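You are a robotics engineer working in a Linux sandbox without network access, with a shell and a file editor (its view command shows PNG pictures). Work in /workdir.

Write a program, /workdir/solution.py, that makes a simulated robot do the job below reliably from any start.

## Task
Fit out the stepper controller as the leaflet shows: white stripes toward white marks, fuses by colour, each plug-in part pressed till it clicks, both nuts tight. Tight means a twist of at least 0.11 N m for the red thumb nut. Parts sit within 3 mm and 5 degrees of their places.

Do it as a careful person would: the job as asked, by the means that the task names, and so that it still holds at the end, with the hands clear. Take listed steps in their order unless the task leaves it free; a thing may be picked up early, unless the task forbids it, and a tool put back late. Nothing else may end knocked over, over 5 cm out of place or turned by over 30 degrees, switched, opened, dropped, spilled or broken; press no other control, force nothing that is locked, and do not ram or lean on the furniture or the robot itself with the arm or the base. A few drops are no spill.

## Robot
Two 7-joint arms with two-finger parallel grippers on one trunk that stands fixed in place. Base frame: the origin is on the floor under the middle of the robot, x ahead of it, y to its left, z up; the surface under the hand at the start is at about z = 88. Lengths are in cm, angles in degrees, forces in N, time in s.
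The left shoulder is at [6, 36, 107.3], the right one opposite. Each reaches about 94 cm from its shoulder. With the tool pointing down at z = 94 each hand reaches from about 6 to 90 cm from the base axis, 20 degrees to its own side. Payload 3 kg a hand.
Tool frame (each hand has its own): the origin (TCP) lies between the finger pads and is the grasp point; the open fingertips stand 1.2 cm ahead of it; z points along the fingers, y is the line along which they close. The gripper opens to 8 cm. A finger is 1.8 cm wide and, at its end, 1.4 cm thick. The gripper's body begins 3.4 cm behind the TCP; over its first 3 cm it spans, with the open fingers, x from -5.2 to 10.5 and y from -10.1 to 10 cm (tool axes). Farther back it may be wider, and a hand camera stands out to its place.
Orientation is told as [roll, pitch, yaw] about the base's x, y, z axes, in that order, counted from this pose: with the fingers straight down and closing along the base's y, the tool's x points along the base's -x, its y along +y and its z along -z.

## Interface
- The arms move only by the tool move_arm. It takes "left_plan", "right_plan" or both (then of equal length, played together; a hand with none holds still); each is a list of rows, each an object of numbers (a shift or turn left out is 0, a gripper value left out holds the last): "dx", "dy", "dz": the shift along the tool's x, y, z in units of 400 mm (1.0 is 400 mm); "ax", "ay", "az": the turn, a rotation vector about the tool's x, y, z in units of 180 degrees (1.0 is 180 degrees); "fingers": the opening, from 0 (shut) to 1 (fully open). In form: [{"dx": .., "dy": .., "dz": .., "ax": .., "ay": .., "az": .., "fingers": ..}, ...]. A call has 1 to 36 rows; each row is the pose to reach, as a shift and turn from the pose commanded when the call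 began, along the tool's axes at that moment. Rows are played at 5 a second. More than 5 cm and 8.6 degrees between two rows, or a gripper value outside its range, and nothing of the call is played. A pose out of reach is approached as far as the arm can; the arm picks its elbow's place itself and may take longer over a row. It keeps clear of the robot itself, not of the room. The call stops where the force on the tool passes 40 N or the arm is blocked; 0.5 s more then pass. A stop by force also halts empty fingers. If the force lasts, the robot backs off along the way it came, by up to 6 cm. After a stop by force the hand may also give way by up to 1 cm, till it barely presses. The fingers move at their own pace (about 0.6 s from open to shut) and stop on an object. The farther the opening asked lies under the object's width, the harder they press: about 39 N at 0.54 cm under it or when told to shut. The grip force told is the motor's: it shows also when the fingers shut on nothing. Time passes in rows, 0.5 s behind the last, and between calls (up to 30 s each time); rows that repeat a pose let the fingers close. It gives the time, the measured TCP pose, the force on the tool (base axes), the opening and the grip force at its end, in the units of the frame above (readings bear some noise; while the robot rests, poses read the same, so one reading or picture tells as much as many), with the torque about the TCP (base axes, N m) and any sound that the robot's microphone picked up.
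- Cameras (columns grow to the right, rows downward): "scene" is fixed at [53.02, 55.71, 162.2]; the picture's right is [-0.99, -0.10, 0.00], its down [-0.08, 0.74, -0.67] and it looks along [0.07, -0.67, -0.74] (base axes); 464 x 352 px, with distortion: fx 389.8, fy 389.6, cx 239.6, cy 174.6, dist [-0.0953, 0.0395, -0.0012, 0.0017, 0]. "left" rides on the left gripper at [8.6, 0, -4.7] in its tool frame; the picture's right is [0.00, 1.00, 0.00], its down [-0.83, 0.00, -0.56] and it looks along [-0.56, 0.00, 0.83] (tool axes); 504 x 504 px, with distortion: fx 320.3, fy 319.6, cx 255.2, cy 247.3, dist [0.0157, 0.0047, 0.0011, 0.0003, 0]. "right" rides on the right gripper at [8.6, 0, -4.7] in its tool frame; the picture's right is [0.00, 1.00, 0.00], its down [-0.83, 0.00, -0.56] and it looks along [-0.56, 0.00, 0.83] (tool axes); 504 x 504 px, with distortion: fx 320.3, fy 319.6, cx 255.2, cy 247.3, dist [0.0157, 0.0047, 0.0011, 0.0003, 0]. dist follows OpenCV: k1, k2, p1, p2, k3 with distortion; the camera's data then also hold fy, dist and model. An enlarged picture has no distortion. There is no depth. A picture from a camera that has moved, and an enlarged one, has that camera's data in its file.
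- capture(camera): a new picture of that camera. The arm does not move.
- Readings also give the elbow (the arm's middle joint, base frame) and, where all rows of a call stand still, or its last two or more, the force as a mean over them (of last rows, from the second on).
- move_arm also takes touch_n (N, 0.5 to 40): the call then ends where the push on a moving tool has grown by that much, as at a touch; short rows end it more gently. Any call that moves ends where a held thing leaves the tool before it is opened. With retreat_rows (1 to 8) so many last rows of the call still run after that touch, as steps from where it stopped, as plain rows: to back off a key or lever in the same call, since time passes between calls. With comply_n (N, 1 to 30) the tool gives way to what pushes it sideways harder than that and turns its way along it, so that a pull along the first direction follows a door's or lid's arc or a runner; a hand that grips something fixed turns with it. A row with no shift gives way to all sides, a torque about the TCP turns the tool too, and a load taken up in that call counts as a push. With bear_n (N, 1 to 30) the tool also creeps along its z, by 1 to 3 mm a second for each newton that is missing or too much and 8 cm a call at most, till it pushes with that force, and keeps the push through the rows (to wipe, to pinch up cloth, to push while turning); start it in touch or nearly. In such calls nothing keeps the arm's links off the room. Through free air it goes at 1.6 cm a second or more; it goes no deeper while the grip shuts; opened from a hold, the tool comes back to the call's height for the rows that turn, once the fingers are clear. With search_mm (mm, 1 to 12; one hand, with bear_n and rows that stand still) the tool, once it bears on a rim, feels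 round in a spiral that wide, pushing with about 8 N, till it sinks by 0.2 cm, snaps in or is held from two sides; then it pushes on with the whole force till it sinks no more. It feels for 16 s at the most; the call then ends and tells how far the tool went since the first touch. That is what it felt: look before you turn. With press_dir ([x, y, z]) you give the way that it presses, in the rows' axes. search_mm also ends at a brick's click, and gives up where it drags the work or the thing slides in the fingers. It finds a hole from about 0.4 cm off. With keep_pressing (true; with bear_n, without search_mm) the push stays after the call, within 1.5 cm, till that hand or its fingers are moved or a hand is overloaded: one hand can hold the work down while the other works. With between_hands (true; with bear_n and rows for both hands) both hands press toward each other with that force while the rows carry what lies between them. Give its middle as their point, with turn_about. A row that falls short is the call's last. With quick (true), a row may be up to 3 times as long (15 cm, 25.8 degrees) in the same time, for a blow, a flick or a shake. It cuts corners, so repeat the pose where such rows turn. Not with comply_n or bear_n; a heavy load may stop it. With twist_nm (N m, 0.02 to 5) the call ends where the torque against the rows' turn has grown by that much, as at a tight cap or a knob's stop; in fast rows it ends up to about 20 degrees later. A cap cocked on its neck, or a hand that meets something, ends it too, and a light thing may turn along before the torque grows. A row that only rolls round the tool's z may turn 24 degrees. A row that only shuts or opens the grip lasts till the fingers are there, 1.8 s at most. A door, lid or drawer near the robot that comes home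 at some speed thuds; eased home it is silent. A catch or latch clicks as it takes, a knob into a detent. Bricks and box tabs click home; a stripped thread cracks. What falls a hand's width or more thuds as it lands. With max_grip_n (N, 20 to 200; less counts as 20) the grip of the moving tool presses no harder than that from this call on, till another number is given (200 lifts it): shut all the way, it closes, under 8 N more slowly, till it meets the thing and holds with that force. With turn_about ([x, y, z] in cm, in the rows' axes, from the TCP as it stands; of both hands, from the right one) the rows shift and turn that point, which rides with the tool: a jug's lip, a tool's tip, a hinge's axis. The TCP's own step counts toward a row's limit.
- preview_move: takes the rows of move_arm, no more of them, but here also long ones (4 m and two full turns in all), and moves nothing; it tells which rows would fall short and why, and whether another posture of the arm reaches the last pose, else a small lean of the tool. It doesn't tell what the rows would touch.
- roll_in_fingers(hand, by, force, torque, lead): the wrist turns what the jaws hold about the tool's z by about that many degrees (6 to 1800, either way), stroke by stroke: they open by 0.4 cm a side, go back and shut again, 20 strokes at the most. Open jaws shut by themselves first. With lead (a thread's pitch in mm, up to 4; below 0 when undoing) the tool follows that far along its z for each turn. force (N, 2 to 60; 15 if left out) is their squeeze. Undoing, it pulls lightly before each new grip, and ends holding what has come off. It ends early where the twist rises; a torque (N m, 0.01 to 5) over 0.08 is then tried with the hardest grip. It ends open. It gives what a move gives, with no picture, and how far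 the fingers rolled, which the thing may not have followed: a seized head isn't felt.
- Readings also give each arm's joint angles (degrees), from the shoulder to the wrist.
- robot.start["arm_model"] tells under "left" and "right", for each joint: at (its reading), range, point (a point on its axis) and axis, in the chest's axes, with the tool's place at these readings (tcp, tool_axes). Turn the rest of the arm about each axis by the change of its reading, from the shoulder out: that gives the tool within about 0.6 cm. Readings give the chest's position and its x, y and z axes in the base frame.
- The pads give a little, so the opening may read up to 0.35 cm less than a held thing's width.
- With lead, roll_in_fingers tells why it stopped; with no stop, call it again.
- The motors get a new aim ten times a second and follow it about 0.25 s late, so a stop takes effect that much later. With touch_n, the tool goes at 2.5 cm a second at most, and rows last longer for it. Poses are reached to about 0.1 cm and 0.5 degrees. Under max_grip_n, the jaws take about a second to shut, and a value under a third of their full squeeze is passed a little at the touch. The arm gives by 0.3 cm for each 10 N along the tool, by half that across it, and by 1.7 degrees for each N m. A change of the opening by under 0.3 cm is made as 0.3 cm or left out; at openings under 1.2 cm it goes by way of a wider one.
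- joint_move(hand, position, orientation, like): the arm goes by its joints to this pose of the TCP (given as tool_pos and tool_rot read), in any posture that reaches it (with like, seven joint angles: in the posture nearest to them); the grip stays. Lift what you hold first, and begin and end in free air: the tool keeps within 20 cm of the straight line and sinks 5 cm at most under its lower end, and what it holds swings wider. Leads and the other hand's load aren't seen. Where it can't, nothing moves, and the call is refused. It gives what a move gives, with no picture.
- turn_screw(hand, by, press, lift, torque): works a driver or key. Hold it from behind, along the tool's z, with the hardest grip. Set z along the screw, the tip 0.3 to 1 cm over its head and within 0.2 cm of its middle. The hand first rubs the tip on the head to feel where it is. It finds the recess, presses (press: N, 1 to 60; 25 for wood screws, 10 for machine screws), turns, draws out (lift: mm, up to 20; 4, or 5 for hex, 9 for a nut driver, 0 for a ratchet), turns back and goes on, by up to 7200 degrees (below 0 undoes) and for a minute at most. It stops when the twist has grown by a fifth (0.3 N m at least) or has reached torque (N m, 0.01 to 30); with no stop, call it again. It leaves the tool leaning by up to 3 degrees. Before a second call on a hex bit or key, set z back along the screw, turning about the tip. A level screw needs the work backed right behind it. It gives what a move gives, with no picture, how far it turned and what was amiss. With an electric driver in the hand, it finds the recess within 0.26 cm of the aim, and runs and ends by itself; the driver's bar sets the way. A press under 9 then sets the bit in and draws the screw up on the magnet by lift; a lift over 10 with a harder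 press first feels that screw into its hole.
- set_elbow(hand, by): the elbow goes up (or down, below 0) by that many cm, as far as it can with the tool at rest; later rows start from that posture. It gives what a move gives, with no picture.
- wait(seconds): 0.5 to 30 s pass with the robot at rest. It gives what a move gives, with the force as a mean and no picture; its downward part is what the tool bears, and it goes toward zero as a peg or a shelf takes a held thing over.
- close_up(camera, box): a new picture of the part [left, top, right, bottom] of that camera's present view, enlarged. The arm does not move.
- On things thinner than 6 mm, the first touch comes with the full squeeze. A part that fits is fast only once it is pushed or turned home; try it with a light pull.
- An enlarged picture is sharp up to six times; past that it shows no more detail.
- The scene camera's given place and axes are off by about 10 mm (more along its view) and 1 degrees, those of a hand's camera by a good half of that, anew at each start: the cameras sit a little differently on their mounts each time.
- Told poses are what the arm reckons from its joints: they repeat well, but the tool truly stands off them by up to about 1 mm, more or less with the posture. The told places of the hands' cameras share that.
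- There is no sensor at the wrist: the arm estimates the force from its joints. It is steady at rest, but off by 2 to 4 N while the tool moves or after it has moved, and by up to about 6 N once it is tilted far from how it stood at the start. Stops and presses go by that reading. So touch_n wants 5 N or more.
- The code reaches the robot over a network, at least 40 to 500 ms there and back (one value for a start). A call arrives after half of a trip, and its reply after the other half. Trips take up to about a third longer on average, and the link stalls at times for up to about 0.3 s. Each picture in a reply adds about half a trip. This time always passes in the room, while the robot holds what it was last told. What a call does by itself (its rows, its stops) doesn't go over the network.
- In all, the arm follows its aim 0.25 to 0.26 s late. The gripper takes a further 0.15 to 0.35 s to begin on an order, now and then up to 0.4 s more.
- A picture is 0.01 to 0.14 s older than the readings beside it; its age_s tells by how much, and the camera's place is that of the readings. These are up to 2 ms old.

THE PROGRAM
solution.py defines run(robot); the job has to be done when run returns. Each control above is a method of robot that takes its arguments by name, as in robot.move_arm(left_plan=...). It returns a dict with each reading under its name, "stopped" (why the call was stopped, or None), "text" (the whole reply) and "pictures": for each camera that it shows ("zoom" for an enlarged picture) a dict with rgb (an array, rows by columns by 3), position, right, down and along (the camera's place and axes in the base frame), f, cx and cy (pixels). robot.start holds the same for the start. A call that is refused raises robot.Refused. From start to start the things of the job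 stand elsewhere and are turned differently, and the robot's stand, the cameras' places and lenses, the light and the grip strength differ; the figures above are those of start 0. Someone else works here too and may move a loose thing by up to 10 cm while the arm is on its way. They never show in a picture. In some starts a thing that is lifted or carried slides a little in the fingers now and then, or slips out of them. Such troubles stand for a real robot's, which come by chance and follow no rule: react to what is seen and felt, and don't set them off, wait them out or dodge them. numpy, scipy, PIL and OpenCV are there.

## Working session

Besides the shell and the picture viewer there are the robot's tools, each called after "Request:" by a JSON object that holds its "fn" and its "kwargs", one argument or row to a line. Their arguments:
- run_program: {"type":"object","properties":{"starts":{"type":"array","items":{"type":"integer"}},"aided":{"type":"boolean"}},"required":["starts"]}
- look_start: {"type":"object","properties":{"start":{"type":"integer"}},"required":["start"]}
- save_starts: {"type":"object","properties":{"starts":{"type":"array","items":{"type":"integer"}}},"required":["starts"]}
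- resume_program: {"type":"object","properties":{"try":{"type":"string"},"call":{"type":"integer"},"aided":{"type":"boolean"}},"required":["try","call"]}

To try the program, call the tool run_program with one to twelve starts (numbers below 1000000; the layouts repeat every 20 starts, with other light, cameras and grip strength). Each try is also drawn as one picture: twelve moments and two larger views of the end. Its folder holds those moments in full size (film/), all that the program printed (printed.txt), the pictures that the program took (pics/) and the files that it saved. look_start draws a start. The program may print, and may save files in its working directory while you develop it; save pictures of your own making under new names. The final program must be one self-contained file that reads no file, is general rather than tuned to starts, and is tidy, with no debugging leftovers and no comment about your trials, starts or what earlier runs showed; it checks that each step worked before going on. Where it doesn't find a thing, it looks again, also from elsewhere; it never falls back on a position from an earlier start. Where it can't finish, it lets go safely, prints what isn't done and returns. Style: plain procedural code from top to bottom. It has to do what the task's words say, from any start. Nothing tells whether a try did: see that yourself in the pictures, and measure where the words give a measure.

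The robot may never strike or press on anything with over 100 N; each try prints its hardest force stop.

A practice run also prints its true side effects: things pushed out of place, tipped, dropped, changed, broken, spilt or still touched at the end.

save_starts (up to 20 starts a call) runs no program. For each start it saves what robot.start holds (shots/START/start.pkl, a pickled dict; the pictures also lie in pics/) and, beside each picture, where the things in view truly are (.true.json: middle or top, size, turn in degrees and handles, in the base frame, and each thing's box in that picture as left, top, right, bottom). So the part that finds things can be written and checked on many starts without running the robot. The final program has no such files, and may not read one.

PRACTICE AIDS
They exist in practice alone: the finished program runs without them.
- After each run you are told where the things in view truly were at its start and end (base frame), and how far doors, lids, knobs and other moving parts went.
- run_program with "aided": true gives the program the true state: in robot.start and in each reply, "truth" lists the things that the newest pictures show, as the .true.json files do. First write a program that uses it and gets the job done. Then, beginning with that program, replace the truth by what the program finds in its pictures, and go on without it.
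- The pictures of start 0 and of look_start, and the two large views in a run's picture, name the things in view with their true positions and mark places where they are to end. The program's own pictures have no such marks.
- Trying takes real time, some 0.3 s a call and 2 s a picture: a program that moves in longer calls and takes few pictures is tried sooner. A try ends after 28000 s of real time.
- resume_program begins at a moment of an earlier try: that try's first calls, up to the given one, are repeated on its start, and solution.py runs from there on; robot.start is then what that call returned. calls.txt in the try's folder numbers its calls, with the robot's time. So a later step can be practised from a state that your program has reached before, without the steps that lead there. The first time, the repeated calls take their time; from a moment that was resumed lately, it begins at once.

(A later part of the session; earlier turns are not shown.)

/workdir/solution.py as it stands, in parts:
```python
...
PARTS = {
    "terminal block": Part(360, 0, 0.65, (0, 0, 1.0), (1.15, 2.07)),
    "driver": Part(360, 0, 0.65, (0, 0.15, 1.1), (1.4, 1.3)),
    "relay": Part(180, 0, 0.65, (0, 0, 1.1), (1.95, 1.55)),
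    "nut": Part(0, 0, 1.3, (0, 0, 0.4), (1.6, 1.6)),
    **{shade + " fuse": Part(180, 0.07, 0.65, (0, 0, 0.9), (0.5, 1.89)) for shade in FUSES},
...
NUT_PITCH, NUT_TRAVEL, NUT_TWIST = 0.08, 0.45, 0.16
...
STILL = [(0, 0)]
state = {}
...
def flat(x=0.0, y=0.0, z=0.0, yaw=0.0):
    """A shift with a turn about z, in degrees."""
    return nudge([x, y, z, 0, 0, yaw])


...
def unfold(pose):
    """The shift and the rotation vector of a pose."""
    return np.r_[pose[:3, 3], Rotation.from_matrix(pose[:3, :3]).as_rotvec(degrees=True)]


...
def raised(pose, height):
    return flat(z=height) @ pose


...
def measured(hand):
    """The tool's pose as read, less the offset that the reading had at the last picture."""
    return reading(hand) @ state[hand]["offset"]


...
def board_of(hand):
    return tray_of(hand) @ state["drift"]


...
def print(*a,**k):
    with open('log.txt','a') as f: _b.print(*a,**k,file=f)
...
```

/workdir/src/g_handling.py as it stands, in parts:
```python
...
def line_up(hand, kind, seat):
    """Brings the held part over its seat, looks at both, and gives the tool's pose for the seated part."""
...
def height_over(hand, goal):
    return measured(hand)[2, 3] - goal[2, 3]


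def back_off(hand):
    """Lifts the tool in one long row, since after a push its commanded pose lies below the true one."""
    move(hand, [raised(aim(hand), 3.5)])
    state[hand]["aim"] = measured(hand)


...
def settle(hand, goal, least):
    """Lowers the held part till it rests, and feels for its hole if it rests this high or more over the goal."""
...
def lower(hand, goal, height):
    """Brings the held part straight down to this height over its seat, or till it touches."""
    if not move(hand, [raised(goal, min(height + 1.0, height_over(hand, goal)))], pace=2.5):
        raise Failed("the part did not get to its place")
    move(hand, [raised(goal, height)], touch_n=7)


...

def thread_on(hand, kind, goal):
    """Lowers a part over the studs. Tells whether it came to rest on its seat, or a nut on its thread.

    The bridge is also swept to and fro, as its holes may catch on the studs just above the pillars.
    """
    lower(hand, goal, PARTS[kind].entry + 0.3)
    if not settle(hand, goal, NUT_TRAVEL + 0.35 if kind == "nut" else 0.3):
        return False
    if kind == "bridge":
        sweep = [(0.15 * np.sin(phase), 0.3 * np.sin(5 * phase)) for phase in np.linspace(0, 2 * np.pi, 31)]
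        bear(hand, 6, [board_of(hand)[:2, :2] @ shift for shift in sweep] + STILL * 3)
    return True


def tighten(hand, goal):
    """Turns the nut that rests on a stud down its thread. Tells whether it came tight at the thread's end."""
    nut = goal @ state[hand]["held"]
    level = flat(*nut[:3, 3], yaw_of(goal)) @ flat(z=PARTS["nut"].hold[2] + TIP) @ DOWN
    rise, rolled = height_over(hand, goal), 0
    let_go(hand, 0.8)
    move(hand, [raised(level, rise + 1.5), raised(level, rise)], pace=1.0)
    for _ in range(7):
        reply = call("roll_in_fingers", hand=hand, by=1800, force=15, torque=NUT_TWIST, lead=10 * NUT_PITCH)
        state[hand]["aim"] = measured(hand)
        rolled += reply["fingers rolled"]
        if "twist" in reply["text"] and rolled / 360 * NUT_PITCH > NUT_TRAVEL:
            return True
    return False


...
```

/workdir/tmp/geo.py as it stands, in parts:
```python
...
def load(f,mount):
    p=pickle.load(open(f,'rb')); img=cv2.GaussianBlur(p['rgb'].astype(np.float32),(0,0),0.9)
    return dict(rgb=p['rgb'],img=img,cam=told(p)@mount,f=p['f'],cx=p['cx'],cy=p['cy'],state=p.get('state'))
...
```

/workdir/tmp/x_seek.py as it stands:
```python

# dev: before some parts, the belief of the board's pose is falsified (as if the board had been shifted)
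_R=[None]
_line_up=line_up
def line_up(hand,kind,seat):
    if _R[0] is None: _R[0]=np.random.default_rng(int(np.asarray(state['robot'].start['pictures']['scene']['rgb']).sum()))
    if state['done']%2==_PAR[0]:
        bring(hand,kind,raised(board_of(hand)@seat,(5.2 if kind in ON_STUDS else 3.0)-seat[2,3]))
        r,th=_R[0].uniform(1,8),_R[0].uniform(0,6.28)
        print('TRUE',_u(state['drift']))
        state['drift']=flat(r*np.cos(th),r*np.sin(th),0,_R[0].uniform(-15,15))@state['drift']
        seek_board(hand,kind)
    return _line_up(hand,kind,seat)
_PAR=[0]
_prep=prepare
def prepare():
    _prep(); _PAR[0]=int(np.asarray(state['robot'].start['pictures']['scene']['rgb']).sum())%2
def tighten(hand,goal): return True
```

Request:
{"fn": "run_program", "kwargs": {
  "starts": [85,79,111,110]
}}

```text
start 85: the program ran to its end; ended at 1291 s after 436 calls; force stops 0; side effects: none; picture: runs/038_start85/film.png
truly, at the start (base frame, cm): controller base middle [66.5, 2.0, 94.6], turned -90.0 degrees; white pillar middle [71.6, 24.6, 91.9], turned -90.0 degrees; white pillar middle [71.2, -20.6, 91.9], turned -90.0 degrees; fan bridge middle [77.5, 2.0, 91.9], turned -90.0 degrees; purple motor driver middle [61.8, 15.5, 91.4], turned -90.0 degrees; green terminal block middle [66.4, 15.4, 91.4], turned -90.0 degrees; purple motor driver middle [61.9, 20.1, 91.4], turned 0.0 degrees; green terminal block middle [66.5, 20.0, 91.4], turned -90.0 degrees; purple motor driver middle [61.9, 24.7, 91.4], turned -90.0 degrees; green terminal block middle [66.5, 24.6, 91.4], turned 0.0 degrees; purple motor driver middle [62.0, 29.3, 91.4], turned 180.0 degrees; green terminal block middle [66.6, 29.2, 91.4], turned -90.0 degrees;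 red fuse middle [61.6, -15.9, 91.4], turned -90.0 degrees; blue fuse middle [61.6, -20.5, 91.4], turned -90.0 degrees; yellow fuse middle [61.6, -11.3, 91.4], turned -90.0 degrees; orange relay middle [66.2, -11.4, 91.5], turned -90.0 degrees
truly, at the end (base frame, cm): controller base middle [66.5, 2.0, 94.6], turned -90.0 degrees; white pillar middle [66.8, 10.0, 95.7], turned -90.0 degrees; white pillar middle [66.7, -5.9, 95.7], turned -91.0 degrees; fan bridge middle [66.7, 2.0, 98.0], turned -90.0 degrees; purple motor driver middle [66.7, -3.1, 95.3], turned -91.0 degrees; green terminal block middle [70.8, -3.1, 95.3], turned -91.0 degrees; purple motor driver middle [66.7, 0.3, 95.3], turned -90.0 degrees; green terminal block middle [70.8, 0.3, 95.3], turned -91.0 degrees; purple motor driver middle [66.8, 3.7, 95.3], turned -91.0 degrees; green terminal block middle [70.9, 3.7, 95.3], turned -91.0 degrees; purple motor driver middle [66.8, 7.1, 95.3], turned -91.0 degrees; green terminal block middle [70.9, 7.1, 95.3], turned -91.0 degrees; red fuse middle [62.6, 9.4, 95.3], turned -90.0 degrees; blue fuse middle [62.6, 6.5, 95.3], turned -90.0 degrees; yellow fuse middle [62.6, 3.5, 95.3], turned -90.0 degrees; orange relay middle [62.5, 0.3, 95.4], turned -90.0 degrees

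start 79: the program ran to its end; ended at 1114 s after 357 calls; force stops 0; side effects: none; picture: runs/038_start79/film.png
truly, at the start (base frame, cm): controller base middle [62.5, 9.6, 94.6], turned -88.0 degrees; white pillar middle [66.4, 32.3, 91.9], turned -88.0 degrees; white pillar middle [68.2, -12.8, 91.9], turned -88.0 degrees; fan bridge middle [73.5, 10.0, 91.9], turned -88.0 degrees; purple motor driver middle [57.1, 22.8, 91.4], turned -88.0 degrees; green terminal block middle [61.7, 22.9, 91.4], turned -88.0 degrees; purple motor driver middle [57.0, 27.3, 91.4], turned 2.0 degrees; green terminal block middle [61.6, 27.5, 91.4], turned -88.0 degrees; purple motor driver middle [56.8, 31.9, 91.4], turned -88.0 degrees; green terminal block middle [61.4, 32.1, 91.4], turned 2.0 degrees; purple motor driver middle [56.6, 36.5, 91.4], turned -178.0 degrees; green terminal block middle [61.2, 36.7, 91.4], turned -88.0 degrees; red fuse middle [58.4, -8.6, 91.4], turned -88.0 degrees; blue fuse middle [58.6, -13.2, 91.4], turned -88.0 degrees; yellow fuse middle [58.2, -4.0, 91.4], turned -88.0 degrees; orange relay middle [62.8, -3.8, 91.5], turned -88.0 degrees
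truly, at the end (base frame, cm): controller base middle [62.5, 9.6, 94.6], turned -88.0 degrees; white pillar middle [62.3, 17.6, 95.7], turned -87.0 degrees; white pillar middle [63.0, 1.6, 95.7], turned -88.0 degrees; fan bridge middle [62.6, 9.6, 97.9], turned -88.0 degrees; purple motor driver middle [62.9, 4.5, 95.3], turned -88.0 degrees; green terminal block middle [66.9, 4.6, 95.3], turned -88.0 degrees; purple motor driver middle [62.7, 7.9, 95.3], turned -88.0 degrees; green terminal block middle [66.8, 8.0, 95.3], turned -88.0 degrees; purple motor driver middle [62.6, 11.3, 95.3], turned -88.0 degrees; green terminal block middle [66.7, 11.4, 95.3], turned -88.0 degrees; purple motor driver middle [62.4, 14.7, 95.3], turned -88.0 degrees; green terminal block middle [66.5, 14.8, 95.3], turned -88.0 degrees; red fuse middle [58.2, 16.8, 95.3], turned -88.0 degrees; orange relay middle [58.5, 7.6, 95.4], turned -88.0 degrees; orange relay middle [58.6, 4.4, 95.4], turned -88.0 degrees; processor module middle [65.9, 17.7, 95.1], turned -88.0 degrees

start 111: the program ran to its end; ended at 1044 s after 359 calls; force stops 0; side effects: none; picture: runs/038_start111/film.png
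truly, at the start (base frame, cm): controller base middle [57.0, 3.8, 94.6], turned -92.0 degrees; white pillar middle [62.6, 26.2, 91.9], turned -92.0 degrees; white pillar middle [61.0, -19.0, 91.9], turned -92.0 degrees; fan bridge middle [68.0, 3.4, 91.9], turned -92.0 degrees; purple motor driver middle [52.6, 17.3, 91.4], turned -92.0 degrees; green terminal block middle [57.2, 17.2, 91.4], turned -92.0 degrees; purple motor driver middle [52.8, 21.9, 91.4], turned -2.0 degrees; green terminal block middle [57.4, 21.8, 91.4], turned -92.0 degrees; purple motor driver middle [53.0, 26.5, 91.4], turned -92.0 degrees; green terminal block middle [57.6, 26.4, 91.4], turned -2.0 degrees; purple motor driver middle [53.1, 31.1, 91.4], turned 178.0 degrees; green terminal block middle [57.7, 31.0, 91.4], turned -92.0 degrees; red fuse middle [51.5, -14.0, 91.4], turned -92.0 degrees; blue fuse middle [51.4, -18.6, 91.4], turned -92.0 degrees; yellow fuse middle [51.7, -9.4, 91.4], turned -92.0 degrees; orange relay middle [56.3, -9.6, 91.5], turned -92.0 degrees
truly, at the end (base frame, cm): controller base middle [56.8, 3.6, 94.6], turned -91.0 degrees; white pillar middle [57.2, 11.6, 95.7], turned -91.0 degrees; white pillar middle [56.8, -4.4, 95.7], turned -91.0 degrees; fan bridge middle [57.0, 3.6, 97.9], turned -91.0 degrees; purple motor driver middle [56.8, -1.5, 95.3], turned -91.0 degrees; green terminal block middle [60.9, -1.6, 95.3], turned -91.0 degrees; purple motor driver middle [56.9, 1.9, 95.3], turned -91.0 degrees; green terminal block middle [61.0, 1.8, 95.3], turned -91.0 degrees; purple motor driver middle [57.0, 5.3, 95.3], turned -92.0 degrees; green terminal block middle [61.1, 5.2, 95.3], turned -92.0 degrees; purple motor driver middle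 [57.1, 8.7, 95.3], turned -91.0 degrees; green terminal block middle [61.2, 8.6, 95.3], turned -91.0 degrees; red fuse middle [52.9, 11.1, 95.3], turned -90.0 degrees; blue fuse middle [52.9, 8.1, 95.3], turned -91.0 degrees; yellow fuse middle [52.8, 5.1, 95.3], turned -90.0 degrees; orange relay middle [52.7, 1.9, 95.4], turned -91.0 degrees

start 110: the program ran to its end; ended at 1018 s after 350 calls; force stops 0; side effects: none; picture: runs/038_start110/film.png
truly, at the start (base frame, cm): controller base middle [68.6, 1.3, 94.6], turned -86.0 degrees; white pillar middle [72.0, 24.2, 91.9], turned -86.0 degrees; white pillar middle [74.8, -20.9, 91.9], turned -86.0 degrees; fan bridge middle [79.5, 2.0, 91.9], turned -86.0 degrees; purple motor driver middle [62.9, 14.4, 91.4], turned -86.0 degrees; green terminal block middle [67.5, 14.7, 91.4], turned -86.0 degrees; purple motor driver middle [62.6, 19.0, 91.4], turned 4.0 degrees; green terminal block middle [67.2, 19.3, 91.4], turned -86.0 degrees; purple motor driver middle [62.4, 23.6, 91.4], turned -86.0 degrees; green terminal block middle [66.9, 23.9, 91.4], turned 4.0 degrees; purple motor driver middle [62.1, 28.2, 91.4], turned -176.0 degrees; green terminal block middle [66.7, 28.5, 91.4], turned -86.0 degrees; red fuse middle [64.9, -16.9, 91.4], turned -86.0 degrees; blue fuse middle [65.2, -21.5, 91.4], turned -86.0 degrees; yellow fuse middle [64.6, -12.3, 91.4], turned -86.0 degrees; orange relay middle [69.2, -12.0, 91.5], turned -86.0 degrees
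truly, at the end (base frame, cm): controller base middle [68.3, 1.3, 94.6], turned -85.0 degrees; white pillar middle [67.9, 9.4, 95.7], turned -85.0 degrees; white pillar middle [69.2, -6.6, 95.7], turned -86.0 degrees; fan bridge middle [68.5, 1.4, 97.9], turned -85.0 degrees; purple motor driver middle [69.0, -3.7, 95.3], turned -85.0 degrees; green terminal block middle [73.0, -3.4, 95.3], turned -85.0 degrees; purple motor driver middle [68.7, -0.3, 95.3], turned -85.0 degrees; green terminal block middle [72.8, 0.0, 95.3], turned -85.0 degrees; purple motor driver middle [68.4, 3.1, 95.3], turned -85.0 degrees; green terminal block middle [72.5, 3.4, 95.3], turned -85.0 degrees; purple motor driver middle [68.1, 6.4, 95.3], turned -86.0 degrees; green terminal block middle [72.2, 6.8, 95.3], turned -86.0 degrees; red fuse middle [63.8, 8.4, 95.3], turned -87.0 degrees; blue fuse middle [64.0, 5.4, 95.3], turned -85.0 degrees; yellow fuse middle [64.2, 2.4, 95.3], turned -86.0 degrees; orange relay middle [64.5, -0.8, 95.4], turned -85.0 degrees
```

```bash
cd /workdir; for d in $(ls -d runs/* | tail -4); do echo "## $d"; grep -E "^==|TRUE|SEEK|Trying|Not done|Stopped|SLIP" $d/log.txt | sed -e 's/ call.*//' -e 's/ was (.*)//' | tr '\n' ' ' | sed 's/== /\n/g' | grep -E "SEEK|Trying|Not|SLIP" | cut -c1-330; done
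```

```text
## runs/038_start110
terminal block [1.7 4.4] TRUE (0.04,-0.07,0.00|0.0,0.0,0.1) [v029] SEEK 0.39 (0.01,0.06,-0.03|-0.1,-0.1,-0.0) t=278 
terminal block [-5.1  4.4] TRUE (0.05,-0.03,0.00|0.0,0.0,0.0) [v034] SEEK 0.38 (-0.01,0.04,-0.02|0.1,-0.1,-0.1) t=381 
module [-8.   3.9] TRUE (0.02,0.02,0.00|0.0,0.0,0.1) [v039] SEEK 0.37 (0.00,0.01,0.01|0.2,-0.0,-0.1) t=486 
driver [1.7 0.3] TRUE (-0.02,-0.11,0.00|0.0,0.0,0.2) [v044] SEEK 0.32 (-0.06,-0.05,0.01|-0.0,-0.0,-0.1) t=617 
driver [-5.1  0.3] TRUE (0.00,-0.08,0.00|0.0,0.0,0.2) [v049] SEEK 0.27 (-0.05,-0.07,0.03|-0.1,0.1,0.0) t=727 
blue fuse [-4.4 -3.9] TRUE (-0.00,-0.15,0.00|0.0,0.0,0.2) [v054] SEEK 0.45 (0.01,-0.12,0.10|0.1,0.1,0.4) t=883 
relay [ 1.8 -3.9] TRUE (0.04,-0.23,0.00|0.0,0.0,1.0) [v059] SEEK 0.40 (0.06,-0.14,0.09|0.1,-0.1,0.3) t=1023 
pillar [8.  0.3] TRUE (0.04,-0.20,0.00|0.0,0.0,1.0) [v064] SEEK 0.46 (0.06,-0.16,0.09|-0.1,-0.0,0.4) t=1187 
bridge [0.  0.3] TRUE (0.00,-0.18,0.00|0.0,0.0,1.1) [v069] SEEK 0.27 (-0.01,-0.23,0.03|-0.0,-0.0,1.1) t=1333 
nut [8.  0.3] TRUE (0.02,-0.26,0.00|0.0,0.0,1.2) [v074] SEEK 0.33 (0.07,-0.17,0.03|-0.2,0.2,0.7) t=1500 
## runs/038_start111
terminal block [5.1 4.4] TRUE (0.00,0.00,0.00|0.0,0.0,0.0) [v027] SEEK 0.55 (-0.02,-0.02,0.02|-0.0,-0.1,-0.1) t=242 
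terminal block [-1.7  4.4] TRUE (0.01,0.00,0.00|0.0,0.0,-0.0) [v032] SEEK 0.49 (0.02,0.02,-0.03|0.1,0.1,0.0) t=358 
knob [ 8.1 -3.9] TRUE (0.01,0.00,0.00|0.0,0.0,-0.0) [v037] SEEK 0.50 (0.06,-0.07,-0.10|-0.0,-0.2,-0.2) t=466 
driver [5.1 0.3] TRUE (0.01,0.03,0.00|0.0,0.0,-0.2) [v042] SEEK 0.46 (0.01,0.01,0.01|0.1,0.1,-0.3) t=586 
driver [-1.7  0.3] TRUE (0.02,-0.00,0.00|0.0,0.0,-0.4) [v047] SEEK 0.48 (0.02,-0.02,0.01|0.0,-0.0,-0.5) t=698 
red fuse [-7.4 -3.9] TRUE (0.01,-0.01,0.00|0.0,0.0,-0.4) [v052] SEEK 0.46 (0.07,-0.19,-0.07|-0.1,-0.0,-0.1) t=818 
yellow fuse [-1.4 -3.9] TRUE (0.12,-0.11,0.00|0.0,0.0,0.8) [v057] SEEK 0.43 (0.19,-0.35,-0.06|0.2,-0.0,1.2) t=1035 
relay [ 5.  -3.9] TRUE (0.16,-0.17,0.00|0.0,0.0,1.1) [v062] SEEK 0.49 (0.25,-0.31,-0.07|0.1,0.1,1.3) t=1201 
pillar [-8.   0.3] TRUE (0.19,-0.20,0.00|0.0,0.0,1.0) [v067] SEEK 0.49 (0.17,-0.22,0.01|-0.1,0.1,1.0) t=1345 
nut [-8.   0.3] TRUE (0.17,-0.16,0.00|0.0,0.0,1.0) [v072] SEEK 0.41 (0.25,-0.30,-0.09|-0.1,0.0,1.3) t=1506 
## runs/038_start79
terminal block [1.7 4.4] TRUE (-0.04,0.03,0.00|0.0,0.0,0.1) [v029] SEEK 0.43 (0.01,0.01,-0.05|-0.0,-0.0,-0.2) t=273 
terminal block [-5.1  4.4] TRUE (-0.04,-0.01,0.00|0.0,0.0,-0.0) [v034] SEEK 0.44 (0.05,-0.04,0.02|-0.0,-0.1,-0.1) t=394 
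module [-8.   3.9] TRUE (0.01,0.04,0.00|0.0,0.0,-0.1) [v039] SEEK 0.41 (0.05,-0.02,-0.02|0.0,0.0,-0.2) t=507 
driver [1.7 0.3] TRUE (-0.02,0.02,0.00|0.0,0.0,0.2) [v044] SEEK 0.33 (0.04,-0.05,-0.00|-0.1,0.1,0.1) t=634 
driver [-5.1  0.3] TRUE (-0.04,-0.02,0.00|0.0,0.0,0.2) [v049] SEEK 0.36 (0.04,-0.07,-0.03|0.0,0.1,0.1) t=762 
blue fuse [-4.4 -3.9] TRUE (0.00,-0.07,0.00|0.0,0.0,0.1) [v054] SEEK 0.31 (0.06,-0.05,-0.02|-0.1,0.1,0.1) t=912 
relay [ 1.8 -3.9] TRUE (0.00,-0.00,0.00|0.0,0.0,-0.0) [v059] SEEK 0.37 (0.01,0.05,-0.08|-0.1,-0.0,-0.1) t=1077 
pillar [8.  0.3] TRUE (0.00,0.02,0.00|0.0,0.0,0.0) [v064] SEEK 0.41 (-0.00,0.08,-0.04|-0.0,0.1,0.0) t=1247 
bridge [0.  0.3] TRUE (-0.04,-0.02,0.00|0.0,0.0,0.1) [v069] SEEK 0.41 (0.02,-0.01,-0.01|-0.1,0.0,0.2) t=1395 
nut [8.  0.3] TRUE (-0.03,-0.05,0.00|0.0,0.0,0.1) [v074] SEEK 0.39 (-0.03,0.03,-0.05|-0.1,-0.0,0.1) t=1584 
## runs/038_start85
terminal block [5.1 4.4] SLIP [v027] Trying again: the left hand did not get the terminal block to where it was sent 
terminal block [1.7 4.4] TRUE (-0.03,0.04,0.00|0.0,0.0,0.0) [v043] SEEK 0.43 (0.08,-0.02,-0.04|-0.0,0.1,-0.1) t=491 
terminal block [-5.1  4.4] TRUE (-0.04,0.02,0.00|0.0,0.0,-0.0) [v048] SEEK 0.43 (0.02,-0.01,-0.02|-0.1,0.2,-0.1) t=595 
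module [-8.   3.9] SLIP [v053] Trying again: the left hand did not get the module to where it was sent TRUE (-0.02,0.02,0.00|0.0,0.0,-0.0) [v059] SEEK 0.42 (0.06,0.02,-0.05|-0.1,0.0,-0.1) t=772 
driver [1.7 0.3] TRUE (-0.01,0.02,0.00|0.0,0.0,0.1) [v064] SEEK 0.41 (0.03,-0.05,0.02|-0.0,0.0,0.1) t=885 
driver [-5.1  0.3] TRUE (-0.00,-0.03,0.00|0.0,0.0,0.1) [v069] SEEK 0.42 (0.01,-0.06,-0.00|0.2,-0.0,0.1) t=993 
blue fuse [-4.4 -3.9] TRUE (0.01,0.12,0.00|0.0,0.0,-0.1) [v074] SEEK 0.45 (-0.15,-0.05,0.06|-0.2,-0.0,0.6) t=1141 
relay [ 1.8 -3.9] TRUE (-0.00,0.09,0.00|0.0,0.0,-0.0) [v079] SEEK 0.43 (-0.15,-0.09,0.06|-0.0,0.0,0.6) t=1293 
pillar [8.  0.3] TRUE (0.01,0.03,0.00|0.0,0.0,0.1) [v084] SEEK 0.38 (-0.18,-0.03,0.00|0.0,0.0,0.6) t=1439 
bridge [0.  0.3] SLIP [v089] Trying again: the left hand did not get the bridge to where it was sent TRUE (-0.04,0.00,0.00|0.0,0.0,0.0) [v095] SEEK 0.36 (0.04,-0.01,-0.05|-0.0,-0.2,-0.2) t=1683 
nut [8.  0.3] TRUE (0.03,0.10,0.00|0.0,0.0,0.0) [v100] SEEK 0.38 (-0.11,-0.02,0.09|-0.2,-0.1,0.7) t=1835 
```

```bash
cd /workdir && awk '/^== bridge/,0' runs/038_start85/log.txt | cut -c1-260; for d in runs/038_start{79,110,111}; do awk '/^== bridge/,/^== nut/' $d/log.txt | grep -E "bear_n|held" | cut -c1-200; done
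```

```text
== bridge [0.  0.3] call 371 t=1520
  plan left hold (3.40,0.00,1.75|0.0,0.0,180.0) g 2 w3.00 from (0.03,10.96,-2.95|0.0,-0.0,-180.0) L0 to (-0.04,0.30,3.00|-0.0,-0.0,-180.0) L0
[v088] m bridge 0.55 (-0.08,11.11,-2.94|0.0,0.0,-0.1)
    c377 move l  [-3.35  8.31  4.47] h=1.46 F [1.9, 1.2, -2.0] Tz -0.05 w 0.0 | stopped in row 5 (left hand): the held thing left the tool
SLIP
[v089] Trying again: the left hand did not get the bridge to where it was sent
[v090] m bridge 0.53 (-0.49,10.54,-2.95|0.0,0.0,2.1)
m bridge 0.20 (-7.26,10.24,-2.95|-0.0,0.0,2.6)
m bridge 0.19 (6.28,10.79,-2.95|-0.0,-0.0,2.2)
[v091] [v092] [v093] INSPECT bridge 0.60 at [-0.49 10.54 -3.75] c [-0.48 10.63 -2.59] (-0.48,10.63,-3.05|0.2,-0.2,1.9) t=1619
  plan left hold (3.40,0.00,1.75|0.0,0.0,90.0) g 2 w3.00 from (-0.48,10.63,-2.95|-0.0,-0.0,-178.1) L0 to (-0.04,0.30,3.00|-0.0,-0.0,-180.0) L0
[v094] m bridge 0.50 (-0.57,10.61,-2.95|0.0,0.0,1.9)
TRUE (-0.04,0.00,0.00|0.0,0.0,0.0)
[v095] SEEK 0.36 (0.04,-0.01,-0.05|-0.0,-0.2,-0.2) was (2.38,-2.33,0.00|0.0,0.0,4.1) t=1683
[v096] held 0.29 (0.00,-0.12,-0.35|0.0,0.1,-0.3) SLID board 0.24 (-0.02,0.01,0.03|0.1,-0.0,-0.0) j3 39.9
    c400 move l touch_n=7 [-3.33  0.34  6.5 ] h=1.36 F [0.5, 0.4, -2.4] Tz -0.03 w 2.88 | stopped in row 1 (left hand): the force on the tool changed by as much as was asked
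    c401 move l bear_n=5 [-3.35  0.33  5.27] h=0.13 F [-0.4, 5.3, 4.1] Tz -0.14 w 2.88 | 
    c402 move l bear_n=6 [-3.35  0.29  5.25] h=0.11 F [-2.0, 3.6, 6.0] Tz -0.15 w 2.88 | 
== nut [-8.   0.3] call 404 t=1749
  plan right hold (0.00,0.00,1.60|0.0,0.0,180.0) g 2 w1.60 from (22.55,-0.26,-3.76|0.0,0.0,0.0) L0 to (-8.02,0.31,3.30|0.0,0.0,-0.0) L0
    c406 join l position=[36, 46, 116] orientation=[0, 0, -45] like=[-16, -45, 0, 145, 0, 80, -62] [-43.59 -30.85  21.82] h=16.68 F [0.7, -0.1, -1.9] Tz -0.08 w 3.47 | 
[v097] m nut 0.95 (22.66,-0.18,-3.75|0.0,0.0,0.0)
[v098] held 0.66 (-0.05,-0.05,-0.04|0.0,0.0,-0.0)  board 0.55 (0.03,0.10,0.04|-0.1,-0.0,0.0) j3 16.0
    c417 move r bear_n=5 [-7.99  0.38  5.5 ] h=0.52 F [-0.6, -1.9, 5.5] Tz 0.24 w 1.49 | 
== nut [8.  0.3] call 419 t=1787
  plan right hold (0.00,0.00,1.60|0.0,0.0,180.0) g 2 w1.60 from (27.14,-0.26,-3.76|0.0,0.0,0.0) L0 to (8.03,0.40,3.30|0.0,0.0,0.0) L0
[v099] m nut 0.95 (27.21,-0.22,-3.75|0.0,0.0,0.0)
TRUE (0.03,0.10,0.00|0.0,0.0,0.0)
[v100] SEEK 0.38 (-0.11,-0.02,0.09|-0.2,-0.1,0.7) was (-3.65,3.28,0.00|0.0,0.0,13.5) t=1835
[v101] held 0.65 (-0.00,-0.05,-0.01|-0.0,-0.0,-0.0)  board 0.61 (0.02,0.01,0.07|-0.3,0.1,-0.0) j3 17.0
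    c433 move r bear_n=5 [8.07 0.27 5.42] h=0.46 F [-1.1, 0.6, 5.0] Tz 0.2 w 1.4 | 
[v070] held 0.59 (0.02,-0.01,-0.03|-0.1,0.0,-0.0)  board 0.28 (-0.05,0.01,0.06|0.1,-0.0,0.1) j3 43.0
    c323 move l bear_n=5 [-3.39  0.32  4.82] h=-0.01 F [0.5, 0.1, 5.1] Tz 0.11 w 2.9 | 
    c324 move l bear_n=6 [-3.44  0.32  4.81] h=-0.02 F [-0.3, 0.4, 6.0] Tz -0.07 w 2.9 | 
[v070] held 0.42 (-0.01,-0.01,-0.01|-0.1,0.1,0.3)  board 0.32 (0.03,-0.19,0.04|0.2,0.1,1.1) j3 32.4
    c316 move l bear_n=5 [-3.36 -0.2   4.91] h=0.03 F [0.4, 0.9, 4.7] Tz 0.11 w 2.92 | 
    c317 move l bear_n=6 [-3.41 -0.21  4.86] h=-0.02 F [1.4, 0.8, 4.5] Tz 0.0 w 2.92 | 
[v070] held 0.62 (0.04,0.01,-0.03|0.0,0.1,-0.1)  board 0.41 (0.17,-0.16,0.01|0.1,0.0,1.0) j3 29.8
    c325 move l bear_n=5 [-3.25  0.14  4.78] h=-0.01 F [-2.1, 0.5, 4.1] Tz -0.02 w 2.92 | 
    c326 move l bear_n=6 [-3.21  0.13  4.77] h=-0.02 F [-0.8, 2.4, 6.6] Tz -0.14 w 2.92 | 
```

```bash
cd /workdir && python3 - <<'E'
p='src/g_handling.py'; s=open(p).read()
old=s[s.index('def thread_on'):s.index('def tighten')]
new='''def sweep_down(hand, goal):
    """Sweeps the bridge to and fro, ever wider while it stays high: its holes may catch on the studs."""
    for along in (0.15, 0.25, 0.35, 0.2):
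        path = [(along * np.sin(phase), 0.3 * np.sin(5 * phase)) for phase in np.linspace(0, 2 * np.pi, 31)]
        bear(hand, 6, [board_of(hand)[:2, :2] @ shift for shift in path] + STILL * 3)
        if height_over(hand, goal) < 0.06:
            return


def thread_on(hand, kind, goal):
    """Lowers a part over the studs. Tells whether it came to rest on its seat, or a nut on its thread."""
    lower(hand, goal, PARTS[kind].entry + 0.3)
    rests_there = settle(hand, goal, NUT_TRAVEL + 0.35 if kind == "nut" else 0.3)
    if rests_there and kind == "bridge":
        sweep_down(hand, goal)
    return rests_there


'''
open(p,'w').write(s.replace(old,new))
E
cat > tmp/xb4.py <<'E'

import pickle
H='left'
def truth():
    r=state['robot'].close_up(camera=H,box=[200,330,310,440])
    return [(t['centre'][2],*t['foot_top_z']) for t in r['truth'] if t['name']=='fan bridge'][0]
_bear=bear
LOG=[]; G=[None]
def bear(hand,force,path,*a,**k):
    _bear(hand,force,path,*a,**k)
    if force==6: LOG.append(f' sweep-> {height_over(H,G[0]):.2f} F{state["reply"][H+"_contact_force"][:2]}')
def run(robot):
    state.update(pickle.load(open('/workdir/runs/038_start85/v096.pkl','rb'))['state'],robot=robot,reply=robot.start)
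    state[H]['aim']=measured(H)
    robot.start['pictures']=pickle.load(open('/workdir/tmp/whole85.pkl','rb'))
    G[0]=goal=raised(measured(H),-0.13)
    print('first',truth()); sweep_down(H,goal); print(*LOG,truth())
    rng=np.random.default_rng(4)
    seat=flat(0,0.3,3.0)
    for k in range(20):
        back_off(H); LOG.clear()
        off=[*rng.uniform(-.17,.17,2),0,rng.uniform(-.4,.4)]
        G[0]=goal=line_up(H,'bridge',seat)@flat(*off)
        lower(H, goal, PARTS['bridge'].entry + 0.3)
        ok=settle(H,goal,0.3)
        s=f'{k} {np.round(off,2)} ok={ok} h={height_over(H,goal):.2f} {truth()}'
        if ok: sweep_down(H,goal)
        print(s,*LOG,truth(),np.round(unfold(state['drift'])[[0,1,5]],2))
E
cat src/[a-z]_*.py tmp/xb4.py > solution.py; python3 -m py_compile solution.py; sed -n 399,403p runs/038_start85/calls.txt; python3 - <<'E'
import json,pickle
d={h:json.load(open(f'/workdir/runs/038_start85/pics/000_{h}.json')) for h in('left','right')}
print({k:v for k,v in d['left'].items()})
E
```

```text
399 1173.9 s move_arm
400 1175.1 s move_arm
401 1178.4 s move_arm
402 1185.8 s move_arm
403 1188.8 s move_arm
{'position': [52.2, 26.01, 126.41], 'right': [0.0015, 1.0, -0.0016], 'down': [0.8266, -0.0003, 0.5627], 'along': [0.5627, -0.0022, -0.8266], 'f': 320.3, 'cx': 255.2, 'cy': 247.3, 'fy': 319.6, 'dist': [0.0157, 0.0047, 0.0011, 0.0003, 0], 'model': 'radial', 'age_s': 0.044}
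```

Request:
{"fn": "save_starts", "kwargs": {
  "starts": [85]
}}

```text
shots/85: start.pkl, pics/000_scene.true.json, pics/000_right.true.json, pics/000_left.true.json
```

```bash
cd /workdir; ls; ls tmp | head -80; cat build.sh; wc -l src/* solution.py; ls runs | tail -20
```

```text
__pycache__
build.sh
pics
runs
shots
solution.py
src
start0
tmp
ba0.py
ba1.pkl
ba1.py
bias.py
blk.py
board_test.py
bundle.py
bviews.pkl
cal_r.pkl
chain.py
dev.py
dev_030.py
geo.py
hooks.py
lib0.py
load.py
m.png
m0.png
m1.png
m1.py
m2.png
m2.py
m3.py
m4.py
m5.py
m6.py
m7.py
m_driver.png
m_fuse.png
m_knob.png
m_module.png
m_relay.png
m_terminal.png
mm.sh
modcams.pkl
mos.py
normal.py
nuts.py
o1.txt
o2.txt
p.sh
plan_test.py
prof.out
q.py
q2.py
q3.py
q4.py
reinsp.py
route_test.py
s1.pkl
s1.txt
s2.pkl
s2.txt
sb.py
sb1.txt
sb2.txt
sb_true.py
sheet.py
sheet_left.png
sheet_right.png
sheet_scene.png
slides.py
src_v1
src_v2
src_v3
src_v4
src_v5
stat.py
sum.py
surv.py
t1.py
t2.py
t3.py
t4.py
t5.py
t6.py
t7.py
unused.py
whole100.pkl
x1.py
#!/bin/bash
# ./build.sh [dev [extra.py]]
cd /workdir; cat src/[a-z]_*.py > solution.py
if [ "$1" = dev ]; then cat tmp/hooks.py >> solution.py; [ -n "$2" ] && cat $2 >> solution.py; fi
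python3 -m py_compile solution.py
   273 src/a_model.py
   285 src/b_vision.py
   191 src/c_motion.py
    77 src/d_board.py
   230 src/e_search.py
   177 src/f_planning.py
   286 src/g_handling.py
    39 src/z_job.py
  1586 solution.py
  3144 total
032_start100
033_start100
034_start100
036_start100
037_start103
037_start104
037_start105
037_start107
037_start108
037_start109
037_start110
037_start111
037_start112
037_start113
037_start114
037_start115
038_start110
038_start111
038_start79
038_start85
```

```bash
cd /workdir; cat src/g_handling.py
```

```text
# ---------------------------------------------------------------- taking and carrying

def second_look(hand, kind, pose):
    """The pose of a standing part as seen from close by, if it is still where it was."""
    middle = carry(tray_of(hand) @ pose, np.add(centre_of(kind), [PARTS[kind].hold[0] / 2, 0, 0]))
    score, seen = match(look(hand, middle, span_of(kind)), hand, kind, place_of(kind, pose))
    seen = nearest_like(kind, seen, pose)
    if score < 0.2 or apart(seen, pose) > 0.6 or turn_between(seen, pose) > 16:
        raise Failed(f"the {kind} is not where it was seen")
    return seen


def take(kind, plan):
    """Grips a part."""
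    hand, hold, pose = plan.hand, plan.hold, plan.start
    park(other(hand))
    travel(hand, raised(tray_of(hand) @ pose @ hold.tool, 4.5), hold.width + hold.spare)
    if tilt_of(pose) < 8 and abs(pose[2, 3] - place_of(kind, pose)[2] - PARTS[kind].stand) < 0.2:
        pose = second_look(hand, kind, pose)
    state["missed"].append(pose @ hold.tool)
    tool = tray_of(hand) @ pose @ hold.tool
    if move(hand, [raised(tool, 2.5)]):
        move(hand, [raised(tool, 0 if tilt_of(pose) < 20 else -0.1)], touch_n=8)
    if height_over(hand, tool) > 0.35:
        raise Failed(f"the fingers met something on their way down to the {kind}")
    least = hold.width - 0.32 if hold.grade == SEATING else min(hold.width / 2.5, 0.3)
    if not least < grip(hand, 0) < hold.width + 0.3:
        let_go(hand, hold.width + hold.spare - opening(hand))
        raise Failed(f"the {kind} was not between the fingers as it should be")
    state[hand]["held"], state["missed"] = inv(aim(hand)) @ tray_of(hand) @ pose, []


def lift_over(points, things):
    """How far the points have to be raised to pass over the things that they are near."""
    lift = TRAY_Z + 3.4 - points[:, 2].min()
    for pose, solids in things:
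        local = carry(inv(pose), points)
        needs = np.array([solid.top + 0.7 for solid in solids])[:, None] - local[:, 2]
        local, needs = local[needs.max(0) > lift], needs[:, needs.max(0) > lift]
        lift = needs[outside(local, solids)[0] < 1.0].max(initial=lift)
    return lift


def arch(hand, kind, stops):
    """Poses that lead the held part by these stops, no higher than the things on its way make needful."""
    points = np.vstack([hand_points(opening(hand)), carry(state[hand]["held"], SKINS[kind])])
    things = [(state["drift"], controller())] + [item for item in loose_things(state["loose"]) if tilt_of(item[0]) < 20]
    tray, route = tray_of(hand), [aim(hand)]
    for stop in stops:
        route += between(hand, route[-1], stop, 1.6)
    route = [drawn_in(hand, raised(step, tray[2, 3] + 4 - step[2, 3])) for step in route]
    heights = maximum_filter([step[2, 3] + lift_over(carry(inv(tray) @ step, points), things) for step in route], 3)
    heights[[0, -1]] = np.maximum(heights[[0, -1]], [aim(hand)[2, 3], stops[-1][2, 3]])
    count = np.arange(len(route))
    heights = (heights - 1.8 * abs(count - count[:, None])).max(1)
    return [raised(step, height - step[2, 3]) for step, height in zip(route, heights)]


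def bring(hand, kind, pose):
    """Carries the held part to a pose by the lowest way: straight, or along a lane that passes the studs."""
    goal, tray = pose @ inv(state[hand]["held"]), tray_of(hand)
    if max(lean_of(aim(hand)), lean_of(goal)) > STEEP:
        return travel(hand, goal, pace=2.5)
    local = inv(tray) @ goal
    ends = np.clip([(inv(tray) @ aim(hand))[0, 3], local[0, 3]], -12.5, 12.5)
    ways = [[]] + [[tray @ flat(x - local[0, 3], y - local[1, 3]) @ local for x in ends] for y in LANES]
    route = min((arch(hand, kind, [*way, goal]) for way in ways),
                key=lambda route: sum((step[2, 3] - tray[2, 3] - TRAY_Z) ** 4 for step in route))
    if not move(hand, [*route, goal], pace=2.5):
        raise Failed(f"the {hand} hand did not get the {kind} to where it was sent")


def see_held(view, hand, kind):
    """Finds how the part sits between the fingers now: as it was taken, or slid up or down."""
    view, solids, tool = screened(view), SHAPES[kind], view["tool"]
    expected = tool @ state[hand]["held"]
    level = flat(*tool[:3, 3], yaw_of(tool))
    firm = climb([view], solids, expected, np.array([0, 0.07, 0, 0, 0, 0]), level)
    firm = fit(view, solids, firm, [0.025, 0.1, 0.015, 0.1, 0.1, 0.4], level, expected)
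    slid = climb([view], solids, firm, np.array([0, 0.02, 0.25, 0, 0, 0]), level)
    slid = fit(view, solids, slid, [0.025, 0.1, 0.3, 0.1, 0.1, 0.4], level, expected)
    has_slid = merit(view, solids, slid) > 1.2 * merit(view, solids, firm) + 0.05
    state[hand]["held"] = inv(tool) @ (slid if has_slid else firm)


def see_board(view, hand, kind, seat):
    """The board's pose as the picture shows it near a seat, as (merit, pose): it is not fixed to the tray."""
    board, parts = board_of(hand), solids_after(state["done"])
    solids = BOARD + [solid for solid in parts if solid.colour in ("green", "white", "orange", *FUSES)]
    held = (view["tool"] @ state[hand]["held"], SHAPES[kind])
    view = screened(view, held, (board, parts))
    pose = slide([view], solids, [board], 0.8, 0.08)[0][1]
    pose = climb([view], solids, pose, np.array([0.05, 0.05, 0.03, 0.1, 0.1, 0.8]), board @ seat)
    view = screened(view, held, (pose, parts))
    pose = fit(view, solids, pose, [0.3, 0.3, 0.05, 0.1, 0.1, 1], board @ seat, board)
    return merit(view, solids, pose), pose


def note_board(hand, pose):
    state["drift"] = flat(*(inv(tray_of(hand)) @ pose)[:2, 3], 0, yaw_of(pose) - yaw_of(tray_of(hand)))


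def seek_board(hand, kind):
    """Looks for the board from higher up and from several sides, as it may have been shifted."""
    board = board_of(hand)
    guesses = [board @ flat(x, y, 0, turn) for x, y in product((-9, -3, 3, 9), repeat=2) for turn in range(-30, 31, 3)]
    for heading in (0, 70, -45):
        pose = camera_pose(yaw_of(board) + 90 - heading * SIDE[hand], (0, -10), board[:3, 3], 30)
        travel(hand, drawn_in(hand, pose), pace=2.5)
        view = look(hand, board[:3, 3], 18)
        view = screened(view, (view["tool"] @ state[hand]["held"], SHAPES[kind]))
        score, pose = match_board(view, guesses, 0.25, [0.2, 0.2, 0.03, 0.1, 0.1, 1.5])
        if score > 0.2:
            return note_board(hand, pose)
    raise Failed("the board was not found again")


def line_up(hand, kind, seat):
    """Brings the held part over its seat, looks at both, and gives the tool's pose for the seated part."""
    height = 5.2 if kind in ON_STUDS else 3.0
    for least in (0.12 if kind == "bridge" else 0.27, 0.07):
        bring(hand, kind, raised(board_of(hand) @ seat, height - seat[2, 3]))
        between_them = carry(board_of(hand) @ seat, [0, 0, height - 1.2 - seat[2, 3]])
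        view = look(hand, between_them, 9 if kind == "bridge" else 5.5)
        see_held(view, hand, kind)
        score, board = see_board(view, hand, kind, seat)
        if score > least:
            note_board(hand, board)
            return board @ seat @ inv(state[hand]["held"])
        seek_board(hand, kind)
    raise Failed(f"the seat of the {kind} was not seen")


def bear(hand, force, path, slant=0.0, **options):
    """Pushes down with this force for a row at each shift (x, y) of the path.

    A slant toward the shoulder makes up for the way the arm gives.
    """
    toward = SHOULDERS[hand][:2] - aim(hand)[:2, 3]
    way = np.r_[slant * toward / norm(toward), -1]
    move(hand, [flat(*shift) @ aim(hand) for shift in path], bear_n=force,
         press_dir=(aim(hand)[:3, :3].T @ way / norm(way)).tolist(), **options)
    if not holding(hand):
        raise Failed("the part left the fingers")


def height_over(hand, goal):
    return measured(hand)[2, 3] - goal[2, 3]


def back_off(hand):
    """Lifts the tool in one long row, since after a push its commanded pose lies below the true one."""
    move(hand, [raised(aim(hand), 3.5)])
    state[hand]["aim"] = measured(hand)


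def let_go(hand, extra=0.6):
    state[hand]["held"] = None
    grip(hand, opening(hand) + extra)
    back_off(hand)


def settle(hand, goal, least):
    """Lowers the held part till it rests, and feels for its hole if it rests this high or more over the goal."""
    move(hand, [raised(goal, least / 2)], touch_n=7)
    bear(hand, 5, STILL * int(np.clip(6 + 6 * height_over(hand, goal), 8, 36)))
    if height_over(hand, goal) > least:
        bear(hand, 10, STILL * 3, search_mm=3)
    return height_over(hand, goal) < least


def set_down(hand, kind, place):
    """Puts the held part down at a pose in the tray's frame."""
    pose = tray_of(hand) @ place
    bring(hand, kind, raised(pose, 1.5))
    see_held(look(hand, carry(raised(pose, 1.5), centre_of(kind)), span_of(kind)), hand, kind)
    goal = pose @ inv(state[hand]["held"])
    move(hand, [raised(goal, 1.2)])
    settle(hand, goal, 0.35)
    let_go(hand, 0.8)
    inspect(kind, place_of(kind, place))


# ---------------------------------------------------------------- fitting

def lower(hand, goal, height):
    """Brings the held part straight down to this height over its seat, or till it touches."""
    if not move(hand, [raised(goal, min(height + 1.0, height_over(hand, goal)))], pace=2.5):
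        raise Failed("the part did not get to its place")
    move(hand, [raised(goal, height)], touch_n=7)


def press_home(hand, kind, goal):
    """Leads a plug into its socket and presses it. Tells whether it clicked."""
    lower(hand, goal, PARTS[kind].entry + 0.2)
    for force, slant in ((6, 0), (18, 0.13), (30, 0.13)):
        bear(hand, force, STILL * 7, slant)
        if heard("snap") or height_over(hand, goal) > PARTS[kind].entry + 0.5:
            return heard("snap")
    if height_over(hand, goal) > 0.3:
        bear(hand, 30, STILL * 3, search_mm=2.5)
        if not heard("snap"):
            bear(hand, 30, STILL * 7, 0.13)
    if not heard("snap") and height_over(hand, goal) < 0.6:
        move(hand, [raised(aim(hand), -0.9)], pace=0.1)
    return heard("snap")


def sweep_down(hand, goal):
    """Sweeps the bridge to and fro, ever wider while it stays high: its holes may catch on the studs."""
    for along in (0.15, 0.25, 0.35, 0.2):
        path = [(along * np.sin(phase), 0.3 * np.sin(5 * phase)) for phase in np.linspace(0, 2 * np.pi, 31)]
        bear(hand, 6, [board_of(hand)[:2, :2] @ shift for shift in path] + STILL * 3)
        if height_over(hand, goal) < 0.06:
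            return


def thread_on(hand, kind, goal):
    """Lowers a part over the studs. Tells whether it came to rest on its seat, or a nut on its thread."""
    lower(hand, goal, PARTS[kind].entry + 0.3)
    rests_there = settle(hand, goal, NUT_TRAVEL + 0.35 if kind == "nut" else 0.3)
    if rests_there and kind == "bridge":
        sweep_down(hand, goal)
    return rests_there


def tighten(hand, goal):
    """Turns the nut that rests on a stud down its thread. Tells whether it came tight at the thread's end."""
    nut = goal @ state[hand]["held"]
    level = flat(*nut[:3, 3], yaw_of(goal)) @ flat(z=PARTS["nut"].hold[2] + TIP) @ DOWN
    rise, rolled = height_over(hand, goal), 0
    let_go(hand, 0.8)
    move(hand, [raised(level, rise + 1.5), raised(level, rise)], pace=1.0)
    for _ in range(7):
        reply = call("roll_in_fingers", hand=hand, by=1800, force=15, torque=NUT_TWIST, lead=10 * NUT_PITCH)
        state[hand]["aim"] = measured(hand)
        rolled += reply["fingers rolled"]
        if "twist" in reply["text"] and rolled / 360 * NUT_PITCH > NUT_TRAVEL:
            return True
    return False


def install(hand, kind, seat):
    """Puts the held part in its seat, with a new look before each try, and lets go of it there."""
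    for _ in range(2):
        goal = line_up(hand, kind, seat)
        if (thread_on if kind in ON_STUDS else press_home)(hand, kind, goal):
            tight = kind != "nut" or tighten(hand, goal)
            let_go(hand)
            return tight
        back_off(hand)
    raise Failed(f"the {kind} did not go home")


def pick(kind, seat, last):
    """Takes a part of this kind off the list of the loose ones and gives its pose, after a search if need be."""
    if missing(kind):
        search(kind, last)
    choices = [k for k, (name, _) in enumerate(state["loose"]) if name == kind]
    nearest = min(choices, key=lambda k: apart(state["loose"][k][1], seat) - 10 * state["loose"][k][1][2, 3])
    return state["loose"].pop(nearest)[1]


def fit_part(kind, seat):
    """Fetches one part and fits it. A part that is lost on the way is looked for, and stood up if need be."""
    last, troubles, state["empty"], state["missed"] = seat[:2, 3], [], [], []
    for _ in range(14):
        plan = choose(kind, pick(kind, seat, last), state["drift"] @ seat)
        try:
            take(kind, plan)
            if plan.seats:
                return install(plan.hand, kind, inv(state["drift"]) @ plan.end)
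            last = plan.end[:2, 3]
            set_down(plan.hand, kind, plan.end)
        except Failed as trouble:
            print("Trying again:", trouble)
            troubles.append(str(trouble))
            if holding(plan.hand):
                set_down(plan.hand, kind, plan.start)
            state[plan.hand]["held"] = None
            last = (inv(tray_of(plan.hand)) @ aim(plan.hand) @ inv(plan.hold.tool))[:2, 3]
            if troubles.count(str(trouble)) > 3:
                break
    raise Failed(f"the {kind} could not be fitted")
```

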